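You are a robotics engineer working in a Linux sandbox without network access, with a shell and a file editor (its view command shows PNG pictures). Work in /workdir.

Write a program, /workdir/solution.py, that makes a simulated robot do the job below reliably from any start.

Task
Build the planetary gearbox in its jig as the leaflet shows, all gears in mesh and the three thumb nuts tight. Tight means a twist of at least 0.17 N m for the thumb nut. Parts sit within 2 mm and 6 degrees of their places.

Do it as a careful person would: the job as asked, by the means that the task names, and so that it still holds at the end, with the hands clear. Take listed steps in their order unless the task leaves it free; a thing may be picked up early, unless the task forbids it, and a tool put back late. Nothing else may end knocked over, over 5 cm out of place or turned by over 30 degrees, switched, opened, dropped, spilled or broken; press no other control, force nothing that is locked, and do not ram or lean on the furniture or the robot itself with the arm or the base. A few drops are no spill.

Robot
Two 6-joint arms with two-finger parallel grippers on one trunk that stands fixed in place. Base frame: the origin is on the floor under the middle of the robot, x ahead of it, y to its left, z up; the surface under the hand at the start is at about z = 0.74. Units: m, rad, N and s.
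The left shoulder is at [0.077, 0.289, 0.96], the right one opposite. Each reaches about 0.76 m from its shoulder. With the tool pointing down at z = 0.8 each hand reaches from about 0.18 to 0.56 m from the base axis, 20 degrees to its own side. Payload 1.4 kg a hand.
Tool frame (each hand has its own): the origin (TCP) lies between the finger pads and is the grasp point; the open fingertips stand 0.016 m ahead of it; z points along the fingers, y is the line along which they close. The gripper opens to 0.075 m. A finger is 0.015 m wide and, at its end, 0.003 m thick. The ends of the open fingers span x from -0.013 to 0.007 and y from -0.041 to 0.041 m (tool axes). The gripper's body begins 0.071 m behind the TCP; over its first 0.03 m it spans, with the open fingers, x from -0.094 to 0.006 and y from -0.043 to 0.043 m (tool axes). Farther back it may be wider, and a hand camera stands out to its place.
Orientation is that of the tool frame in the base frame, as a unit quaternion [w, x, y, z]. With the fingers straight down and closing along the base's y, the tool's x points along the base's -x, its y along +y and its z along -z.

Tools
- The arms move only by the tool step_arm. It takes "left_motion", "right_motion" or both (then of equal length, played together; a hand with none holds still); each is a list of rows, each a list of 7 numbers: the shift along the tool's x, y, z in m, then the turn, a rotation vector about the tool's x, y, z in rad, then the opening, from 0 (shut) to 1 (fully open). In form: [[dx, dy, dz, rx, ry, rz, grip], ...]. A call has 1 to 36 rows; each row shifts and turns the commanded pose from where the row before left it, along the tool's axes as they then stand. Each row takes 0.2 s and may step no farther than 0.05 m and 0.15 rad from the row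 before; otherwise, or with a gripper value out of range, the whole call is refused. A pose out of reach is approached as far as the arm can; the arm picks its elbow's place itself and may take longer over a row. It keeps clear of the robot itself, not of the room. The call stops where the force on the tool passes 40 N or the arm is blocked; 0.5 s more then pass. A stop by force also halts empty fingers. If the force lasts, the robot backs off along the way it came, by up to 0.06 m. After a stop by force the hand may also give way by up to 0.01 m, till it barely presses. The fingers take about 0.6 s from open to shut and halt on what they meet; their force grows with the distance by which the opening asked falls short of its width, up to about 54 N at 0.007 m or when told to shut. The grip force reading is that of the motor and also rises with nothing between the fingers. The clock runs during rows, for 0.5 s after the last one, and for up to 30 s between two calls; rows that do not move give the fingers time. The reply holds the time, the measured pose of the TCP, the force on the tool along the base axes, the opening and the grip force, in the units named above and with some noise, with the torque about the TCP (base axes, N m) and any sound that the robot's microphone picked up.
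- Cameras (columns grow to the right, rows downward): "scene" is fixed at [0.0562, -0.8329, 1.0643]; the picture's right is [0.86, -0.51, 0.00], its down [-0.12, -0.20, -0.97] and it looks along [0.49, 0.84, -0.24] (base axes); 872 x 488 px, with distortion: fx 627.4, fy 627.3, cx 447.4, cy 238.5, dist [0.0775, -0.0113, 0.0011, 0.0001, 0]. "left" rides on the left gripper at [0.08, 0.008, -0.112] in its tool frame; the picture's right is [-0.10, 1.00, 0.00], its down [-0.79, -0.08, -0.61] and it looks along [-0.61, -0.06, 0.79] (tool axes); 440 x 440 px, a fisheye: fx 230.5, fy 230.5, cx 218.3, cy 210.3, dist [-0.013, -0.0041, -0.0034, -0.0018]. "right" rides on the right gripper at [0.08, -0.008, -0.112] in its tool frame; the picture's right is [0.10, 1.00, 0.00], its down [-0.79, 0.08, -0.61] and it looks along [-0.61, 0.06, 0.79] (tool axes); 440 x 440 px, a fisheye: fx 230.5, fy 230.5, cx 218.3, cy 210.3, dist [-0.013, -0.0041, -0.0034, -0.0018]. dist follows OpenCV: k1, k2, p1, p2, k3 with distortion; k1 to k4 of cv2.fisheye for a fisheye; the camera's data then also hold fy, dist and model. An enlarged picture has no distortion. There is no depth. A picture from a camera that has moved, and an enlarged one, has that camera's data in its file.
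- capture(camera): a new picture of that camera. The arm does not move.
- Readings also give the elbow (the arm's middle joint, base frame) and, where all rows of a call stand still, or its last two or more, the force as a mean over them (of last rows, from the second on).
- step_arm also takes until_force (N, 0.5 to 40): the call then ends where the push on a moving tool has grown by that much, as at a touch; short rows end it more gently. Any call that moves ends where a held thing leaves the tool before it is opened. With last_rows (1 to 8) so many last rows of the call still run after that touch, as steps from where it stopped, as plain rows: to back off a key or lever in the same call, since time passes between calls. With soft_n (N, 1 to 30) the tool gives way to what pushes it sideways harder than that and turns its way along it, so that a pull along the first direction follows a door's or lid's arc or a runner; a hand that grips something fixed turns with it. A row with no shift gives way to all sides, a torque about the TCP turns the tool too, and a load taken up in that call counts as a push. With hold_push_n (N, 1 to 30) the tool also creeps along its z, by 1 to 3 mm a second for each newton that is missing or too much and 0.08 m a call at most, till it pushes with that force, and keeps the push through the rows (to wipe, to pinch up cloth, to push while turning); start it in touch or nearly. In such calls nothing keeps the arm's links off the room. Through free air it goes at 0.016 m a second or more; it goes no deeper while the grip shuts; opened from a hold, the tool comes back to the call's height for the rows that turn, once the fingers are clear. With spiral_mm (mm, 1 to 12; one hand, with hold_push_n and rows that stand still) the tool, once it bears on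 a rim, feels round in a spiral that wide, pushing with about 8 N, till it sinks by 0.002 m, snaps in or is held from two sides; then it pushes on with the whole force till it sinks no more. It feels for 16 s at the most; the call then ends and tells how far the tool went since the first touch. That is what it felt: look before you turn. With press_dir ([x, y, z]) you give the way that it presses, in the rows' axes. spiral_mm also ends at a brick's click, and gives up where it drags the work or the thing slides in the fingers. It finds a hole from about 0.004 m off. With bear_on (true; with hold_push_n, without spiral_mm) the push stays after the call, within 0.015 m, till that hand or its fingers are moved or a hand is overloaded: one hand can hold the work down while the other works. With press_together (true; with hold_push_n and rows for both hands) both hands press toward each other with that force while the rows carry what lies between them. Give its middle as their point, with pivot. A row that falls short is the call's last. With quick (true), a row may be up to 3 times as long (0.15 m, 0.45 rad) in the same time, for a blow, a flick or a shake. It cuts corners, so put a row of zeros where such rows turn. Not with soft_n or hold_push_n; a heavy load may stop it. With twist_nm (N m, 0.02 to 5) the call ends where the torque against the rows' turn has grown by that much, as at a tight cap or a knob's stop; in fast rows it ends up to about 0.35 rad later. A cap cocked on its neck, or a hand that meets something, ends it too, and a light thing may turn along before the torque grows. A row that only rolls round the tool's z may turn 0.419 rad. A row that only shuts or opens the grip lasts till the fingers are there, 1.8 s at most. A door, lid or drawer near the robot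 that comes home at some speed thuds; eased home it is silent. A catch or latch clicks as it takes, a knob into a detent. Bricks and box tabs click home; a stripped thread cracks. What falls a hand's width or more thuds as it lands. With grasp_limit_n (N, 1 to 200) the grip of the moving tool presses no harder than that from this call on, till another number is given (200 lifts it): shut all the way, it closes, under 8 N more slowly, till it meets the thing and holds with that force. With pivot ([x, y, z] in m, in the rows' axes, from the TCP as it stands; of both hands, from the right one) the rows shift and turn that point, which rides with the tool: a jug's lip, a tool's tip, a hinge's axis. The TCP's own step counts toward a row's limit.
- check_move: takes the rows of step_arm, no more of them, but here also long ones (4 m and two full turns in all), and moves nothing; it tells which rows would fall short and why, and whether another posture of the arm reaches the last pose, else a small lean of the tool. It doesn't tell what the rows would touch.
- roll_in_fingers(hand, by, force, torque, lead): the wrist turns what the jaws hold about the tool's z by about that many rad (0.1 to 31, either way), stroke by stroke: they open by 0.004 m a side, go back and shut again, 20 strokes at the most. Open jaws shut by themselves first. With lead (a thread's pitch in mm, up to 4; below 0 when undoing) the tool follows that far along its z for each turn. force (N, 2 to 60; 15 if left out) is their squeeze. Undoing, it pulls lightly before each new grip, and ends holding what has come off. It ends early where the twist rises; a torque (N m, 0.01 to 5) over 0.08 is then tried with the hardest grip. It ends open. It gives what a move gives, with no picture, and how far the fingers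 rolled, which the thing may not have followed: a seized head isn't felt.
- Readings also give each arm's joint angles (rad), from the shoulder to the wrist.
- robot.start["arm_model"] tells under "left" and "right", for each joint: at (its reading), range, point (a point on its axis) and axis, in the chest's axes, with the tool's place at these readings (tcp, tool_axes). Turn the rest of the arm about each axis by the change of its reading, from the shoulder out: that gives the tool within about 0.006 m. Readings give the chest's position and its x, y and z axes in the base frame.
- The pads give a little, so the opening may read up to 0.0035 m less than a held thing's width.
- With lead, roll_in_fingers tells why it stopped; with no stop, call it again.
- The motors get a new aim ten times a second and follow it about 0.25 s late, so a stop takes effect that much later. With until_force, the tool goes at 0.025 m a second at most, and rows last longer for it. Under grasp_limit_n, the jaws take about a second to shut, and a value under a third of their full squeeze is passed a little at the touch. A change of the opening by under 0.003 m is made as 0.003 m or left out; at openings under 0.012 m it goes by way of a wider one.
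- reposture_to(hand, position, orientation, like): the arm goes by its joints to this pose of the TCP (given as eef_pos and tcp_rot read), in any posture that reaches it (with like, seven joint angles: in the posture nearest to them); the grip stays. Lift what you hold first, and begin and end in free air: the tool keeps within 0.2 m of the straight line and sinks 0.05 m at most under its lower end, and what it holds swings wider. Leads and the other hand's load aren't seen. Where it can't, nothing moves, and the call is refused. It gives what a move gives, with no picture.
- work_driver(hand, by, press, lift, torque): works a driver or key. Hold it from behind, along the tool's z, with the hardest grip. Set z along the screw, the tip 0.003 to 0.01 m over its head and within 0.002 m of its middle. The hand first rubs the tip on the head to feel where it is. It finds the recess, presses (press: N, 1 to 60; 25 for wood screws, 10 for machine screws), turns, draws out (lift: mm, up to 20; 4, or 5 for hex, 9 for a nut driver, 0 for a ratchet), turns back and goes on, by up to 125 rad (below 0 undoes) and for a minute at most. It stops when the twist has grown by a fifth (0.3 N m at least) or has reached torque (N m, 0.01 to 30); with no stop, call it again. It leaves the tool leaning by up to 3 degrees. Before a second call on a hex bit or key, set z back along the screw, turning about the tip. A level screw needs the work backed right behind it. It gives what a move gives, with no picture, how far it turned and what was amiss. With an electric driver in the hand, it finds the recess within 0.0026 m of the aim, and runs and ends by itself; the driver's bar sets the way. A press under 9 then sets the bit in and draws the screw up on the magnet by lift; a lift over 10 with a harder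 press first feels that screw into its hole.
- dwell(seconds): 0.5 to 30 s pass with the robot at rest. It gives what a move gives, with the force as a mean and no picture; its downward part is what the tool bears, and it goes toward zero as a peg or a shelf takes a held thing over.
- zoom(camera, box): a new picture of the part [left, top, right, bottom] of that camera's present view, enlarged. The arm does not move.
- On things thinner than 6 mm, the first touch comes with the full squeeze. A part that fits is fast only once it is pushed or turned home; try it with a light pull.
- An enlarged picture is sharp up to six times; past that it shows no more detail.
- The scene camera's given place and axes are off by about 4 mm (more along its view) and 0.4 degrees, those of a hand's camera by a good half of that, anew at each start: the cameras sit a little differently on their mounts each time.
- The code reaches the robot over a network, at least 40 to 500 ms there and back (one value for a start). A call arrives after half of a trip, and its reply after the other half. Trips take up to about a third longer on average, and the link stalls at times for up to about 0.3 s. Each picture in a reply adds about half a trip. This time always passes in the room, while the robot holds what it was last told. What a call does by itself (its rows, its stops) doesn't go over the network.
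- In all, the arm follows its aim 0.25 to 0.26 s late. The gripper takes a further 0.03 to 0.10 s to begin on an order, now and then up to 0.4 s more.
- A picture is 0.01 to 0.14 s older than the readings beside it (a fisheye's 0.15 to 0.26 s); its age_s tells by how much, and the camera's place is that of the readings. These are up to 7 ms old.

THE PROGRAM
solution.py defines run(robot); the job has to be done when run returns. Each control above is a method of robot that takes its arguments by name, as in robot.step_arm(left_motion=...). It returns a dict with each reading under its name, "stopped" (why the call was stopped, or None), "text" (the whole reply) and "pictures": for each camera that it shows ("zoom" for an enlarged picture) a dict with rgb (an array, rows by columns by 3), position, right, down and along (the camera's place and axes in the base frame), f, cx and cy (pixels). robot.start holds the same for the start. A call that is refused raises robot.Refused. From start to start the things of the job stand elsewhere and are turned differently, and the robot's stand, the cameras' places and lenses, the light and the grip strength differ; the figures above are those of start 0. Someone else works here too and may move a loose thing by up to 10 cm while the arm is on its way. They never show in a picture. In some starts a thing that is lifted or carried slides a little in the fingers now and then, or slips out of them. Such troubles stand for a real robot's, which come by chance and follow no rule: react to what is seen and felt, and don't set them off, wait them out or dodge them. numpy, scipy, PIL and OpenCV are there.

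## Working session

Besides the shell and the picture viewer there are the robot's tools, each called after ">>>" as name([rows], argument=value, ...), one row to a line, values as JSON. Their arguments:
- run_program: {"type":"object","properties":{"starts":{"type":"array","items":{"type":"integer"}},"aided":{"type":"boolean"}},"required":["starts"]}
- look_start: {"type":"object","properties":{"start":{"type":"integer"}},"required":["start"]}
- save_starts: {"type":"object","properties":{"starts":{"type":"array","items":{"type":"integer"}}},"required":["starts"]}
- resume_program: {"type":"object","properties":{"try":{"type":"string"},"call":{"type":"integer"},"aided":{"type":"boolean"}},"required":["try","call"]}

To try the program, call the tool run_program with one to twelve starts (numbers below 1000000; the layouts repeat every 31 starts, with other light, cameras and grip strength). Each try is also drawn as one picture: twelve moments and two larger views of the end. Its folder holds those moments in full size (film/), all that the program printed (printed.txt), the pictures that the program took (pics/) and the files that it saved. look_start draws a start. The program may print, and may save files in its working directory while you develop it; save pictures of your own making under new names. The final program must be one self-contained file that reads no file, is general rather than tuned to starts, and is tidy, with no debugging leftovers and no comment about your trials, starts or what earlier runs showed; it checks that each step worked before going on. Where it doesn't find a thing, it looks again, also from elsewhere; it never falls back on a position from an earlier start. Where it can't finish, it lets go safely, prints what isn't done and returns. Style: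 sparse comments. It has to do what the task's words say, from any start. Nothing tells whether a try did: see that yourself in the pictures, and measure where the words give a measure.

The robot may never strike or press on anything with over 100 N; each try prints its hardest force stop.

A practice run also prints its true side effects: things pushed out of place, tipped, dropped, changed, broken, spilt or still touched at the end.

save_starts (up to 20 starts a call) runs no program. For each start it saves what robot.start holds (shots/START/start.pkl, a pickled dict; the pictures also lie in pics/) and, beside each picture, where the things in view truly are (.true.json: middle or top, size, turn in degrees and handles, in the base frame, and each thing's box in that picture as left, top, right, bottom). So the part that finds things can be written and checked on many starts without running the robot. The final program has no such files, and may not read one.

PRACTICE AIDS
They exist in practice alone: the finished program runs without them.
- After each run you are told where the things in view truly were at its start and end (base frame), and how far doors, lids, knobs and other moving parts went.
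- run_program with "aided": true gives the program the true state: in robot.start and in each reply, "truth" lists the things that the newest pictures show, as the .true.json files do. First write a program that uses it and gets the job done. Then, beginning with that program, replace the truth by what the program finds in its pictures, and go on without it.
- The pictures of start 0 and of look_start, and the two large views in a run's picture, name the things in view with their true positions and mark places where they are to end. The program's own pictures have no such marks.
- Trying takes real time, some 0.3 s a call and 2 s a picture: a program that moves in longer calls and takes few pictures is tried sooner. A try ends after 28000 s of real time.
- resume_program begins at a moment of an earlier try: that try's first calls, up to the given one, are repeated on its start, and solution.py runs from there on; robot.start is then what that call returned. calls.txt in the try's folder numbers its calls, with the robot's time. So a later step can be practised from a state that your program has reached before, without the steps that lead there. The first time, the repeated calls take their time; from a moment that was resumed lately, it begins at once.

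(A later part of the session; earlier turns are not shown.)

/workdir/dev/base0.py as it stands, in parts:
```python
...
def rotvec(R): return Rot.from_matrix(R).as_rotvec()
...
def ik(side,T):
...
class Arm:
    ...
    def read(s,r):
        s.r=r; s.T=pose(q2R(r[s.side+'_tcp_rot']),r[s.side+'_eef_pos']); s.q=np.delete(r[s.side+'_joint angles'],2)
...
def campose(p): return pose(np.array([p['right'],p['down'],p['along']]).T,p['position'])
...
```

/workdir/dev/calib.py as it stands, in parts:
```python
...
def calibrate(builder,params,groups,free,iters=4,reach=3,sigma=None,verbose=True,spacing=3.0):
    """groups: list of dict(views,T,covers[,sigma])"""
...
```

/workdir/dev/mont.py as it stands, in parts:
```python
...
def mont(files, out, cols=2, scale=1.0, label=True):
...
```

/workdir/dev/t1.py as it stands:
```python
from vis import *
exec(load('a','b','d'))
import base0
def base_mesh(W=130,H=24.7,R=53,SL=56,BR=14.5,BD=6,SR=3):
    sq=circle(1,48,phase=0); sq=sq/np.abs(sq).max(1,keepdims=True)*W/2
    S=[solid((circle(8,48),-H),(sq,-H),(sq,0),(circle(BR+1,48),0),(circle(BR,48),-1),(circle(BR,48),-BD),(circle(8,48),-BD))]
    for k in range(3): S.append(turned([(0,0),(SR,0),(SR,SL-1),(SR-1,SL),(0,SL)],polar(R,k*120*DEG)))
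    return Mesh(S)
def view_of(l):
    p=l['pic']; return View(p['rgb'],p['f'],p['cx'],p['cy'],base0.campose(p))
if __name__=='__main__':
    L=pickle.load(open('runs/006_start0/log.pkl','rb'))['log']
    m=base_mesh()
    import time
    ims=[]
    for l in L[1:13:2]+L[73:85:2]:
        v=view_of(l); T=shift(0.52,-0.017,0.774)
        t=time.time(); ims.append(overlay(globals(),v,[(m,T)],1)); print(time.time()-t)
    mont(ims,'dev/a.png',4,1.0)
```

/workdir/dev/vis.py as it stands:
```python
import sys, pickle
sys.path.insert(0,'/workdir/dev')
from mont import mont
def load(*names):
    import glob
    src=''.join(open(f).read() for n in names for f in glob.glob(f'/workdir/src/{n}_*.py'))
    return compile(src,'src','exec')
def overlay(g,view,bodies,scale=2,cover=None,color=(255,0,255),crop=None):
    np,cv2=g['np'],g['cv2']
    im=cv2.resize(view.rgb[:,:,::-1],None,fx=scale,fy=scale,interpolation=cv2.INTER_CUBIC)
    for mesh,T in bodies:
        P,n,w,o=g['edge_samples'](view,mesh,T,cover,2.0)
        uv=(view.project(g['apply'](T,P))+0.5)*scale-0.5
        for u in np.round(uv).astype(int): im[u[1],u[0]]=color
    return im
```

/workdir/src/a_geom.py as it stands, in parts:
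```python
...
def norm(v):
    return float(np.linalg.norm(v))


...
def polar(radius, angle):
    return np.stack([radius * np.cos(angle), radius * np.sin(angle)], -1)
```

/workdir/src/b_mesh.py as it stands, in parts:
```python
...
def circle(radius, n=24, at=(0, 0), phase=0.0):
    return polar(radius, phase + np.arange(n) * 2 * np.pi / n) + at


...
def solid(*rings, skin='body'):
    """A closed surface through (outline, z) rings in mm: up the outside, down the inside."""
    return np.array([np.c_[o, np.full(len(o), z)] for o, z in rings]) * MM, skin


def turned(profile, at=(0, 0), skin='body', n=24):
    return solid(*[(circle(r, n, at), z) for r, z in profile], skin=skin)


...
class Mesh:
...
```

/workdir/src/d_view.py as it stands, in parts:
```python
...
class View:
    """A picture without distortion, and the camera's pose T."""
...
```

View /workdir/dev/a.png

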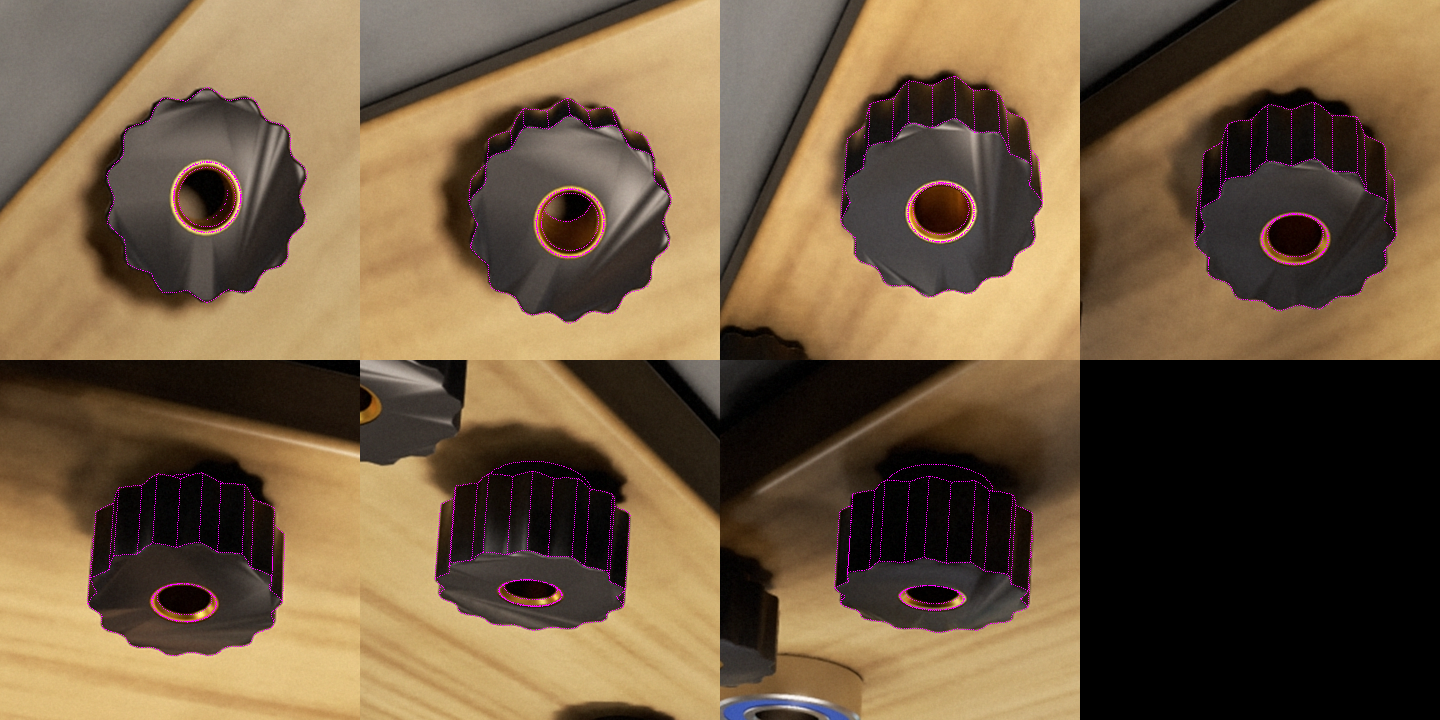

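```bash
cd /workdir; cat > dev/t14.py <<'EOF'
from vis import *
exec(load('a','b','d'))
exec(open('dev/calib.py').read()); exec(open('dev/models.py').read())
import base0
def base_mesh(W=124,H=24,R=52,SL=54,BR=14,BD=6,SR=3,c=0.8,r=8,sc=1,a0=62.3,a1=70,a2=45,bh=10,cz=0.8):
    sq=circle(1,48,phase=0); sq=sq/np.abs(sq).max(1,keepdims=True)*W/2
    S=[solid((circle(r,48),-H),(sq,-H),(sq,0),(circle(BR+c,48),0),(circle(BR,48),-cz),(circle(BR,48),-BD),(circle(r,48),-BD))]
    for k in range(3): S.append(turned([(0,0),(SR,0),(SR,SL-sc),(SR-sc,SL),(0,SL)],polar(R,k*120*DEG)))
    for k in range(4):
        S+=[box(a0,a1,a2,a1,-H,-H+bh,turn=k*90*DEG),box(a2,a0+0.5,a0,a1,-H,-H+bh,turn=k*90*DEG)]
    return Mesh(S)
J=pickle.load(open('dev/jigposes.pkl','rb')); print(len(J[0]),J[0][0])
EOF
OMP_NUM_THREADS=1 python dev/t14.py; cat dev/t2.py | head -40
```

```text
72 {'T': array([[ 0.99901517,  0.04388229, -0.00656059,  0.50027742],
       [-0.04407543,  0.9984843 , -0.03296143, -0.02865745],
       [ 0.00510422,  0.03321813,  0.99943509,  0.76579575],
       [ 0.        ,  0.        ,  0.        ,  1.        ]]), 'score': np.float64(0.7584942202760805), 'cam': array([[ 0.8998,  0.0301,  0.4354,  0.3286],
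       [ 0.3265, -0.7085, -0.6256,  0.1273],
       [ 0.2895,  0.7051, -0.6473,  1.0795],
       [ 0.    ,  0.    ,  0.    ,  1.    ]]), 'side': 'left', 'q': array([ 0.777,  0.447,  1.264,  1.147,  1.758, -0.4  ]), 'cmd': array([[-0.37938596,  0.863839  ,  0.33143397,  0.38857148],
       [ 0.90624941,  0.41914113, -0.05507024,  0.04248156],
       [-0.18648943,  0.27946896, -0.94186984,  0.99001544],
       [ 0.        ,  0.        ,  0.        ,  1.        ]]), 'F': [-1.0, 2.6, -1.4], 'tool': array([[-0.37652215,  0.86687334,  0.32674407,  0.3875    ],
       [ 0.90682304,  0.41701604, -0.06139706,  0.0457    ],
       [-0.18948099,  0.2731817 , -0.94311649,  0.987     ],
       [ 0.        ,  0.        ,  0.        ,  1.        ]])}
from t1 import *
exec(open('dev/calib.py').read())
import time
out={}
m=base_mesh()
for st in (0,2,10,14):
    D=pickle.load(open(f'runs/006_start{st}/log.pkl','rb')); L=D['log']
    mc=np.array([t['centre'] for t in D['things'] if t['name']=='middle carrier'][0])
    T0=shift(mc[0]+0.02,mc[1]+0.2,0.774)
    t=time.time(); G=[]
    for i,l in enumerate(L):
        if 'dist' in l['pic']: continue
        v=view_of(l); maps=edge_maps(v,3)
        C=sorted([c for a in (-4,0,4) for c in slides(v,m,T0@spin(a*DEG),maps,70,3)],key=lambda c:-c[0])[:3]
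        f=max([fit([v],m,c[1],[0.02]*3+[0.1]*3,(14,10,6,3)) for c in C],key=lambda f:f.score)
        G.append(dict(views=[v],T=f.T,score=f.score,i=i,l=l))
    pass
    out[st]=G
good=[g for G in out.values() for g in G if g['score']>0.3]
p=dict(W=130,H=24.7,R=53,SL=56,BR=14.5,BD=6,SR=3)
p=calibrate(base_mesh,p,good[::3],['H','R','SL','BR','BD','SR'],4,6)
p=calibrate(base_mesh,p,good[::2],['H','R','SL','BR','BD','SR'],4,3)
m=base_mesh(**p)
for G in out.values():
    for g in G:
        f=fit(g['views'],m,g['T'],[0.02]*3+[0.1]*3,(10,6,3,3)); g['T']=f.T; g['score']=f.score
    print(np.round(np.percentile([g["score"] for g in G],[0,10,50,100]),2))
mont([overlay(globals(),g['views'][0],[(m,g['T'])],2) for g in out[0][:3]+out[10][40:43]],'dev/a.png',3,0.75)
pickle.dump({s:[dict(T=g['T'],score=g['score'],cam=g['views'][0].T,**{k:g['l'][k] for k in ('side','q','cmd','F')},tool=g['l']['T']) for g in G] for s,G in out.items()},open('dev/jigposes.pkl','wb'))
```

```bash
cd /workdir; sed -i '$d' dev/t14.py; cat >> dev/t14.py <<'EOF'
J=pickle.load(open('dev/jigposes.pkl','rb')); groups=[]
for st in (0,10,14):
    L=[l for l in pickle.load(open(f'runs/006_start{st}/log.pkl','rb'))['log'] if 'dist' not in l['pic']]
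    for l,j in list(zip(L,J[st]))[::3]:
        p=l['pic']; v=View(p['rgb'],p['f'],p['cx'],p['cy'],base0.campose(p))
        T=j['T'].copy(); T[:3,3]=v.T[:3,3]+(T[:3,3]-v.T[:3,3])*124/130
        if j['score']>0.5: groups.append(dict(views=[v],T=fit([v],base_mesh(),T,np.array([0.01]*3+[0.03]*3)).T))
P=dict(W=124,H=24,R=52,SL=54,BR=14,BD=6,SR=3,c=0.8,r=8,sc=1,a0=62.3,a1=70,a2=45,bh=10,cz=0.8)
P=calibrate(base_mesh,P,groups,['H','R','SL','BR','BD','SR','r','a1','a2','bh'],4,7)
P=calibrate(base_mesh,P,groups,['H','R','SL','BR','BD','SR','r','a1','a2','bh','c'],4,3)
m=base_mesh(**P)
groups.sort(key=lambda G:np.linalg.norm(G['views'][0].T[:3,3]-G['T'][:3,3]))
mont([overlay(globals(),G['views'][0],[(m,G['T'])],2) for G in groups[:4]],'dev/a.png',2,0.9)
EOF
OMP_NUM_THREADS=1 python dev/t14.py
```

```text
score 0.698 H=23.43(0.02) R=51.92(0.01) SL=53.76(0.03) BR=13.33(0.01) BD=4.86(0.03) SR=2.37(0.01) r=7.87(0.02) a1=70.22(0.01) a2=48.34(0.01) bh=8.23(0.02)
score 0.761 H=23.66(0.02) R=51.92(0.01) SL=53.42(0.03) BR=14.48(0.02) BD=6.12(0.04) SR=2.72(0.01) r=7.80(0.02) a1=70.17(0.01) a2=48.41(0.01) bh=8.53(0.02) c=-0.21(0.03)
```

View /workdir/dev/a.png

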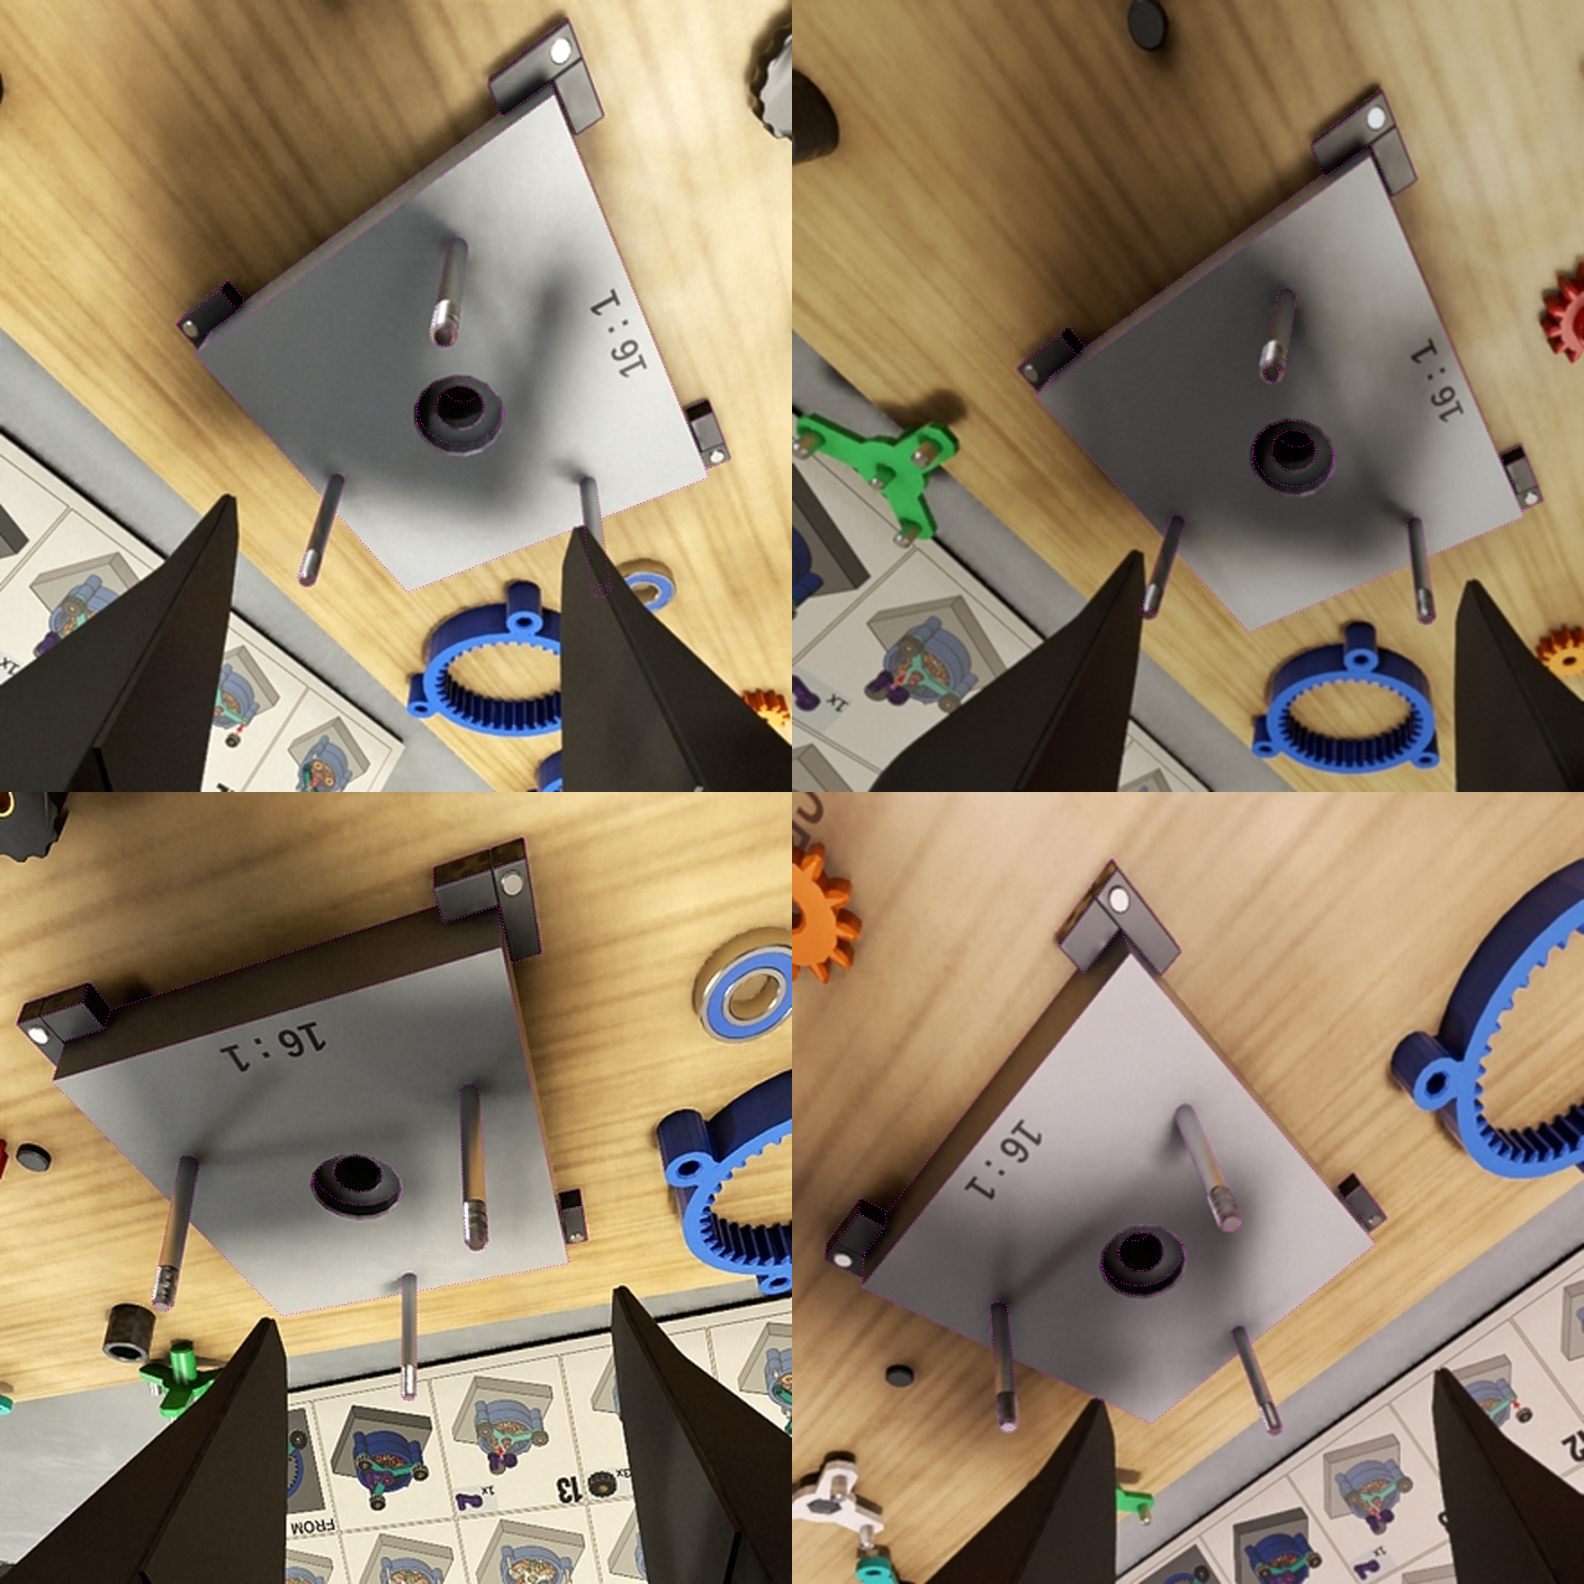

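```bash
cd /workdir; cat > dev/t15.py <<'EOF'
import sys; sys.path.insert(0,'dev')
from base0 import *
np.set_printoptions(precision=2,suppress=True,linewidth=200)
rows=[]
for f in ['007_start0','007_start2','006_start0','006_start2','006_start10','006_start14']:
    L=[l for l in pickle.load(open(f'runs/{f}/log.pkl','rb'))['log'] if l['side']!='scene']
    R=[]
    for l in L:
        q=ik(l['side'],l['cmd'])
        if q is None: continue
        R.append(np.r_[q,(l['T']-l['cmd'])[:3,3]*1e3,np.degrees(l['q']-q)])
    R=np.array(R); print(f)
    for lo,hi in ((0,0.5),(0.5,0.7),(0.7,0.9),(0.9,1.2),(1.2,1.6),(1.6,3)):
        k=(R[:,2]>lo)&(R[:,2]<=hi)
        if k.sum(): print('  q3',lo,hi,k.sum(),'pos',R[k,6:9].mean(0),R[k,6:9].std(0),'q',R[k,9:].mean(0))
EOF
python dev/t15.py
```

```text
007_start0
  q3 0.5 0.7 2 pos [-1.86 -0.59 -0.4 ] [4.64 0.77 2.38] q [-0.21  0.29 -0.44  0.75  0.08 -0.22]
  q3 0.7 0.9 9 pos [-0.87 -0.05 -0.02] [1.15 0.85 2.3 ] q [-0.02 -0.22  0.35 -0.1   0.    0.04]
  q3 0.9 1.2 7 pos [-0.2   0.31  2.99] [1.41 0.72 2.5 ] q [ 0.05 -0.35 -0.05  0.23  0.09 -0.01]
  q3 1.2 1.6 28 pos [-0.11  0.65  1.42] [0.99 1.52 1.2 ] q [-0.03 -0.25  0.01  0.06 -0.06  0.05]
  q3 1.6 3 38 pos [-0.2   0.98  0.71] [1.35 1.21 1.21] q [ 0.03 -0.23  0.12 -0.03 -0.04  0.15]
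007_start2
  q3 0.7 0.9 2 pos [0.72 0.89 1.87] [0.8  1.54 0.36] q [ 0.02  0.29 -1.15  0.67 -0.02 -0.03]
  q3 0.9 1.2 10 pos [ 0.39 -0.1   7.91] [0.96 1.28 5.06] q [-0.03 -0.38 -1.2   1.49  0.02  0.02]
  q3 1.2 1.6 15 pos [ 0.15 -0.7   6.06] [1.15 1.15 4.88] q [-0.07 -0.5  -0.67  1.1   0.06  0.02]
  q3 1.6 3 57 pos [-0.21 -0.55  6.87] [1.21 1.12 5.58] q [-0.05 -1.14 -0.58  1.74 -0.02 -0.06]
006_start0
  q3 0.5 0.7 10 pos [ 1.89 -0.73  0.92] [1.   0.87 1.57] q [-0.11  0.34 -0.91  0.21  0.02 -0.22]
  q3 0.7 0.9 18 pos [ 0.12 -0.22  1.05] [1.   1.27 1.16] q [-0.03 -0.16  0.02 -0.13 -0.08  0.08]
  q3 0.9 1.2 32 pos [0.21 0.46 1.05] [0.63 0.92 1.37] q [-0.05 -0.14 -0.07 -0.01 -0.14  0.02]
  q3 1.2 1.6 64 pos [-0.55  0.47 -0.52] [1.09 1.33 1.78] q [-0.02 -0.1   0.21 -0.07  0.02  0.06]
  q3 1.6 3 20 pos [-0.28 -0.53 -0.06] [1.12 0.94 1.63] q [ 0.08  0.14 -0.28  0.34  0.18  0.17]
006_start2
  q3 0.5 0.7 2 pos [-0.66 -0.94 -0.51] [0. 0. 0.] q [-0.   -0.6   1.17 -0.6   0.12  0.18]
  q3 0.7 0.9 10 pos [-0.27  0.42  0.57] [1.52 0.54 1.29] q [ 0.06 -0.12  0.05  0.01  0.28  0.17]
  q3 0.9 1.2 46 pos [-0.28 -0.21  0.19] [0.77 1.11 0.93] q [ 0.01 -0.2   0.24 -0.15  0.03  0.08]
  q3 1.2 1.6 54 pos [-0.36 -0.14 -0.63] [1.14 0.8  1.14] q [-0.02  0.07 -0.02  0.09 -0.07  0.08]
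  q3 1.6 3 32 pos [-1.41 -0.33 -0.82] [1.1  0.86 0.93] q [ 0.08  0.04  0.03  0.18 -0.17 -0.02]
006_start10
  q3 0 0.5 4 pos [-2.12  1.39 -2.19] [1.4  0.65 2.19] q [-0.02  0.19 -0.09  0.61 -0.23 -0.18]
  q3 0.5 0.7 16 pos [0.49 0.1  0.26] [1.2  0.93 0.91] q [-0.06 -0.03 -0.04 -0.07 -0.07 -0.05]
  q3 0.7 0.9 24 pos [-0.1   0.53 -0.93] [0.9  1.11 1.47] q [-0.04 -0.07  0.22 -0.13  0.   -0.08]
  q3 0.9 1.2 46 pos [ 0.25  0.51 -0.92] [1.17 0.91 1.15] q [ 0.02 -0.04  0.24 -0.26  0.1   0.01]
  q3 1.2 1.6 46 pos [-0.55  0.35 -1.6 ] [0.82 0.92 1.56] q [0.03 0.12 0.07 0.09 0.14 0.03]
  q3 1.6 3 8 pos [-0.03  0.65 -1.71] [0.36 1.27 0.92] q [-0.04  0.17  0.03  0.01  0.07 -0.11]
006_start14
  q3 0.5 0.7 10 pos [ 0.43 -0.04  0.79] [1.06 0.85 0.36] q [-0.06 -0.4   0.51 -0.45 -0.02  0.17]
  q3 0.7 0.9 28 pos [0.41 0.36 0.54] [0.5  0.69 0.93] q [-0.   -0.28  0.33 -0.37  0.16  0.14]
  q3 0.9 1.2 48 pos [ 0.04 -0.32 -0.4 ] [0.73 0.75 1.24] q [-0.02 -0.2   0.37 -0.32 -0.04  0.06]
  q3 1.2 1.6 34 pos [-0.05 -0.15 -0.32] [0.87 0.79 1.23] q [-0.05  0.04 -0.04  0.01 -0.16 -0.02]
  q3 1.6 3 24 pos [-0.04 -0.23 -1.25] [1.02 0.97 0.73] q [ 0.02  0.26 -0.11  0.02 -0.12 -0.13]
```

```bash
cd /workdir; cat > dev/t15.py <<'EOF'
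import sys; sys.path.insert(0,'dev')
from base0 import *
np.set_printoptions(precision=1,suppress=True,linewidth=200)
L=[l for l in pickle.load(open(f'runs/007_start2/log.pkl','rb'))['log'] if l['side']!='scene']
for l in L[:50]:
    print(l['side'][0],l['tag']['name'][:8],l['cmd'][:3,3]*1e3,'err',(l['T']-l['cmd'])[:3,3]*1e3,'rot',np.degrees(rotvec(l['T'][:3,:3]@l['cmd'][:3,:3].T)),'tilt %.0f'%np.degrees(np.arccos(-l['cmd'][2,2])),l['F'])
EOF
python dev/t15.py; sed -n 19,50p runs/007_start2/calls.txt | tr '\n' ';'
```

```text
r output b [ 415.1 -293.4  814.1] err [-0.4 -1.2  1. ] rot [-0.5 -0.2  0.4] tilt 14 [-0.6, -0.2, 1.2]
r output b [ 420.8 -278.4  816.1] err [ 0.6 -0.3  1.8] rot [-0.1  0.  -0.2] tilt 6 [-0.2, 0.1, 1.2]
r output b [ 404.1 -264.9  817.6] err [-1.8 -1.6  2.5] rot [-0.1 -0.2 -0.3] tilt 8 [1.3, 0.5, 1.7]
r output b [ 394.9 -270.4  815.8] err [-0.6  1.3  3.8] rot [-0.1  0.3  0.4] tilt 22 [-1.0, -0.1, 1.1]
r output b [ 391.  -283.3  811.5] err [ 0.4 -0.9  0.6] rot [-0.3  0.2 -0.3] tilt 32 [0.1, -0.3, 1.7]
r output b [ 376.2 -255.1  812.2] err [0.  1.3 0.8] rot [0.  0.2 0.2] tilt 47 [-2.4, -0.3, 0.5]
r output b [ 374.3 -250.6  812. ] err [ 0.6  1.8 -0.9] rot [0.  0.1 0.1] tilt 52 [-0.8, -0.1, 1.4]
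r output c [504.6 -99.7 836.6] err [-0.1  2.4  1.5] rot [ 0.4  0.1 -0.2] tilt 17 [0.3, 1.3, 0.5]
r output c [ 523.1 -148.   835. ] err [ 1.5 -0.6  2.2] rot [-0.3 -0.3  0.4] tilt 4 [0.9, 0.5, 0.0]
r output c [ 514.  -128.6  840.9] err [ 1.1 -1.2  2.8] rot [-0.1 -0.3 -0.1] tilt 10 [0.4, 0.5, 1.4]
r output c [ 503.1 -123.9  839.6] err [0.3 0.4 0.9] rot [-0.   0.1  0.4] tilt 26 [1.0, 0.3, 0.9]
r output c [ 492.  -138.4  834.6] err [ 0.7 -0.7  0.5] rot [-0.4  0.1 -0.4] tilt 34 [-0.9, 0.4, 1.2]
r output c [ 501.2 -162.1  825.8] err [ 0.8 -1.   1.3] rot [-0.1  0.1 -0.2] tilt 44 [-0.1, -0.6, 1.1]
r output c [ 508.1 -167.1  823. ] err [ 2.2 -2.4  1.2] rot [ 0.   0.1 -0.2] tilt 48 [0.0, 0.5, 0.9]
r middle c [ 436.7 -146.6  831.4] err [-0.4  2.6  2.5] rot [ 0.3  0.1 -0.5] tilt 18 [-0.9, -0.3, 0.5]
r middle c [ 431.6 -158.3  835.4] err [ 1.5 -0.9  2.1] rot [-0.1 -0.2 -0. ] tilt 7 [0.2, 1.2, 0.0]
r middle c [ 426.8 -179.3  836. ] err [-0.7 -0.1  1.7] rot [0.1 0.1 0.5] tilt 15 [-0.5, -0.3, 1.0]
r middle c [ 425.1 -189.9  834.1] err [ 0.3 -2.   1.6] rot [-0.3 -0.1 -0.2] tilt 21 [-1.6, -0.4, 0.2]
r middle c [ 402.6 -184.3  830.3] err [-0.7  0.  -0.1] rot [0.1 0.1 0.2] tilt 34 [0.2, 0.4, 1.3]
r middle c [ 408.  -209.7  821. ] err [ 0.4 -1.6  1.4] rot [-0.1  0.  -0.3] tilt 45 [-0.1, -0.7, 1.4]
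r middle c [ 389.  -162.6  823.5] err [-0.2 -0.8  1.3] rot [-0.2  0.1  0.3] tilt 54 [-0.8, -0.4, 1.1]
r middle s [278.8 -46.  818.4] err [0.8 0.5 1.7] rot [ 0.1 -0.   0.1] tilt 19 [-0.1, -0.4, 0.3]
r middle s [255.3 -63.7 818.8] err [ 0.8 -1.7  8.4] rot [-0.  -0.1 -0.3] tilt 8 [-0.3, -1.0, 1.2]
r middle s [271.2 -76.1 815.8] err [ 1.2 -1.3  9.6] rot [-0.1 -0.2  0. ] tilt 12 [0.3, 0.6, 0.7]
r middle s [263.  -82.2 814.6] err [-0.3 -1.7  9.4] rot [-0.1  0.   0.4] tilt 22 [0.2, -0.4, 2.0]
r middle s [258.2 -63.7 816.1] err [-0.1 -0.9 10.3] rot [0.2 0.4 0.1] tilt 36 [0.8, -0.6, 0.5]
r middle s [ 285.4 -103.1  808.3] err [ 2.3 -2.3 10.8] rot [-0.5 -0.  -0.2] tilt 46 [-0.1, 0.7, 1.4]
r middle s [ 283.9 -108.   808.4] err [ 1.5 -2.9  8.5] rot [-0.2 -0.2  0.3] tilt 50 [0.7, -0.3, 0.2]
r input su [ 418.4 -406.3  815. ] err [-0.8 -3.   9.8] rot [-0.1 -0.1  0.1] tilt 17 [-0.3, -0.4, 1.3]
r input su [ 410.6 -397.   815.4] err [-0.6 -0.1  9.2] rot [ 0.1 -0.1  0.4] tilt 4 [0.3, -0.7, 1.2]
r input su [ 403.2 -384.1  815.7] err [ 0.9 -1.8  8.2] rot [ 0.2 -0.   0.2] tilt 13 [0.2, -0.3, 1.5]
r input su [ 402.4 -372.   815.8] err [ 1.3 -0.3  8. ] rot [ 0.2 -0.2 -0.1] tilt 25 [0.6, -0.6, 2.2]
r input su [ 390.8 -365.8  814. ] err [-0.6  0.8  9.9] rot [0.1 0.  0.1] tilt 35 [-0.6, -1.0, 1.1]
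r input su [ 397.6 -351.   814.7] err [ 0.3  0.2 11.2] rot [0.2 0.  0.5] tilt 48 [0.1, -0.6, 1.1]
r input su [ 369.5 -362.6  817. ] err [ 0.6 -1.8  7.6] rot [ 0.   0.1 -0.3] tilt 55 [-0.1, 0.8, 1.2]
l planet g [321.8 260.8 818.6] err [-0.7 -0.9  2.2] rot [ 0.3 -0.1  0.1] tilt 18 [-0.4, -0.8, 1.5]
l planet g [310.1 264.5 818.2] err [ 0.1 -1.6 -0.3] rot [-0.2  0.  -0.2] tilt 7 [0.7, -0.1, 2.1]
l planet g [293.3 251.6 817.1] err [-3.  -0.9 -0.1] rot [-0.3  0.2  0.3] tilt 9 [-0.3, -0.5, 1.8]
l planet g [284.6 251.5 815.3] err [-2.2 -0.3 -0.2] rot [-0.1 -0.1  0. ] tilt 21 [-0.2, 0.5, 1.2]
l planet g [274.1 265.9 813.1] err [-3.3 -0.1  3.6] rot [0.3 0.1 0.2] tilt 33 [1.5, -0.7, 1.5]
l planet g [276.8 283.6 811.7] err [-1.2  0.8  3.8] rot [ 0.5  0.2 -0.1] tilt 48 [-0.1, 0.8, 1.1]
l planet g [271.1 283.8 810.8] err [-1.8  1.7  5.4] rot [0.4 0.3 0. ] tilt 51 [-0.2, 0.0, 2.3]
l planet g [342.4 157.2 817.9] err [-0.7  0.3  5.3] rot [-0.6  0.3  0.5] tilt 18 [-1.3, 0.6, 1.5]
l planet g [372.8 193.3 818. ] err [ 0.8 -0.2  5.4] rot [ 0.2 -0.4 -0.3] tilt 8 [-0.5, -0.5, 1.0]
l planet g [348.7 183.  819.9] err [0.3 0.5 7.5] rot [ 0.1 -0.1  0.4] tilt 11 [0.4, -0.4, 2.4]
l planet g [344.4 187.6 818.4] err [-0.5  0.2  5.5] rot [-0.1  0.1 -0.2] tilt 21 [-0.9, 0.1, 0.6]
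l planet g [335.1 192.  814.7] err [ 0.4 -0.6  5. ] rot [ 0.   0.2 -0.1] tilt 32 [-0.5, 0.1, 0.9]
l planet g [334.  161.6 812.1] err [ 0.  -2.3  5.6] rot [-0.2  0.4 -0.2] tilt 48 [-0.4, 1.2, 0.4]
l planet g [328.1 207.9 808.1] err [-1.8 -1.2  3.8] rot [-0.   0.3  0.1] tilt 50 [-0.8, 0.2, 1.7]
l ring gea [507.3 364.1 835. ] err [-0.3  1.1  5.8] rot [ 0.3  0.  -0.4] tilt 16 [-1.0, 0.3, 0.3]
19 9.0 s step_arm;20 9.8 s step_arm;21 12.3 s step_arm;22 13.4 s step_arm;23 13.5 s zoom;24 14.7 s step_arm;25 16.4 s step_arm;26 17.4 s step_arm;27 17.6 s zoom;28 18.7 s step_arm;29 22.0 s step_arm;30 23.1 s step_arm;31 23.2 s zoom;32 24.4 s step_arm;33 26.6 s step_arm;34 27.7 s step_arm;35 27.9 s zoom;36 29.0 s step_arm;37 30.9 s step_arm;38 31.9 s step_arm;39 32.1 s zoom;40 33.2 s step_arm;41 36.5 s step_arm;42 37.8 s step_arm;43 37.9 s zoom;44 39.1 s step_arm;45 40.1 s step_arm;46 41.2 s step_arm;47 41.3 s zoom;48 42.7 s step_arm;49 45.5 s step_arm;50 46.4 s step_arm;
```

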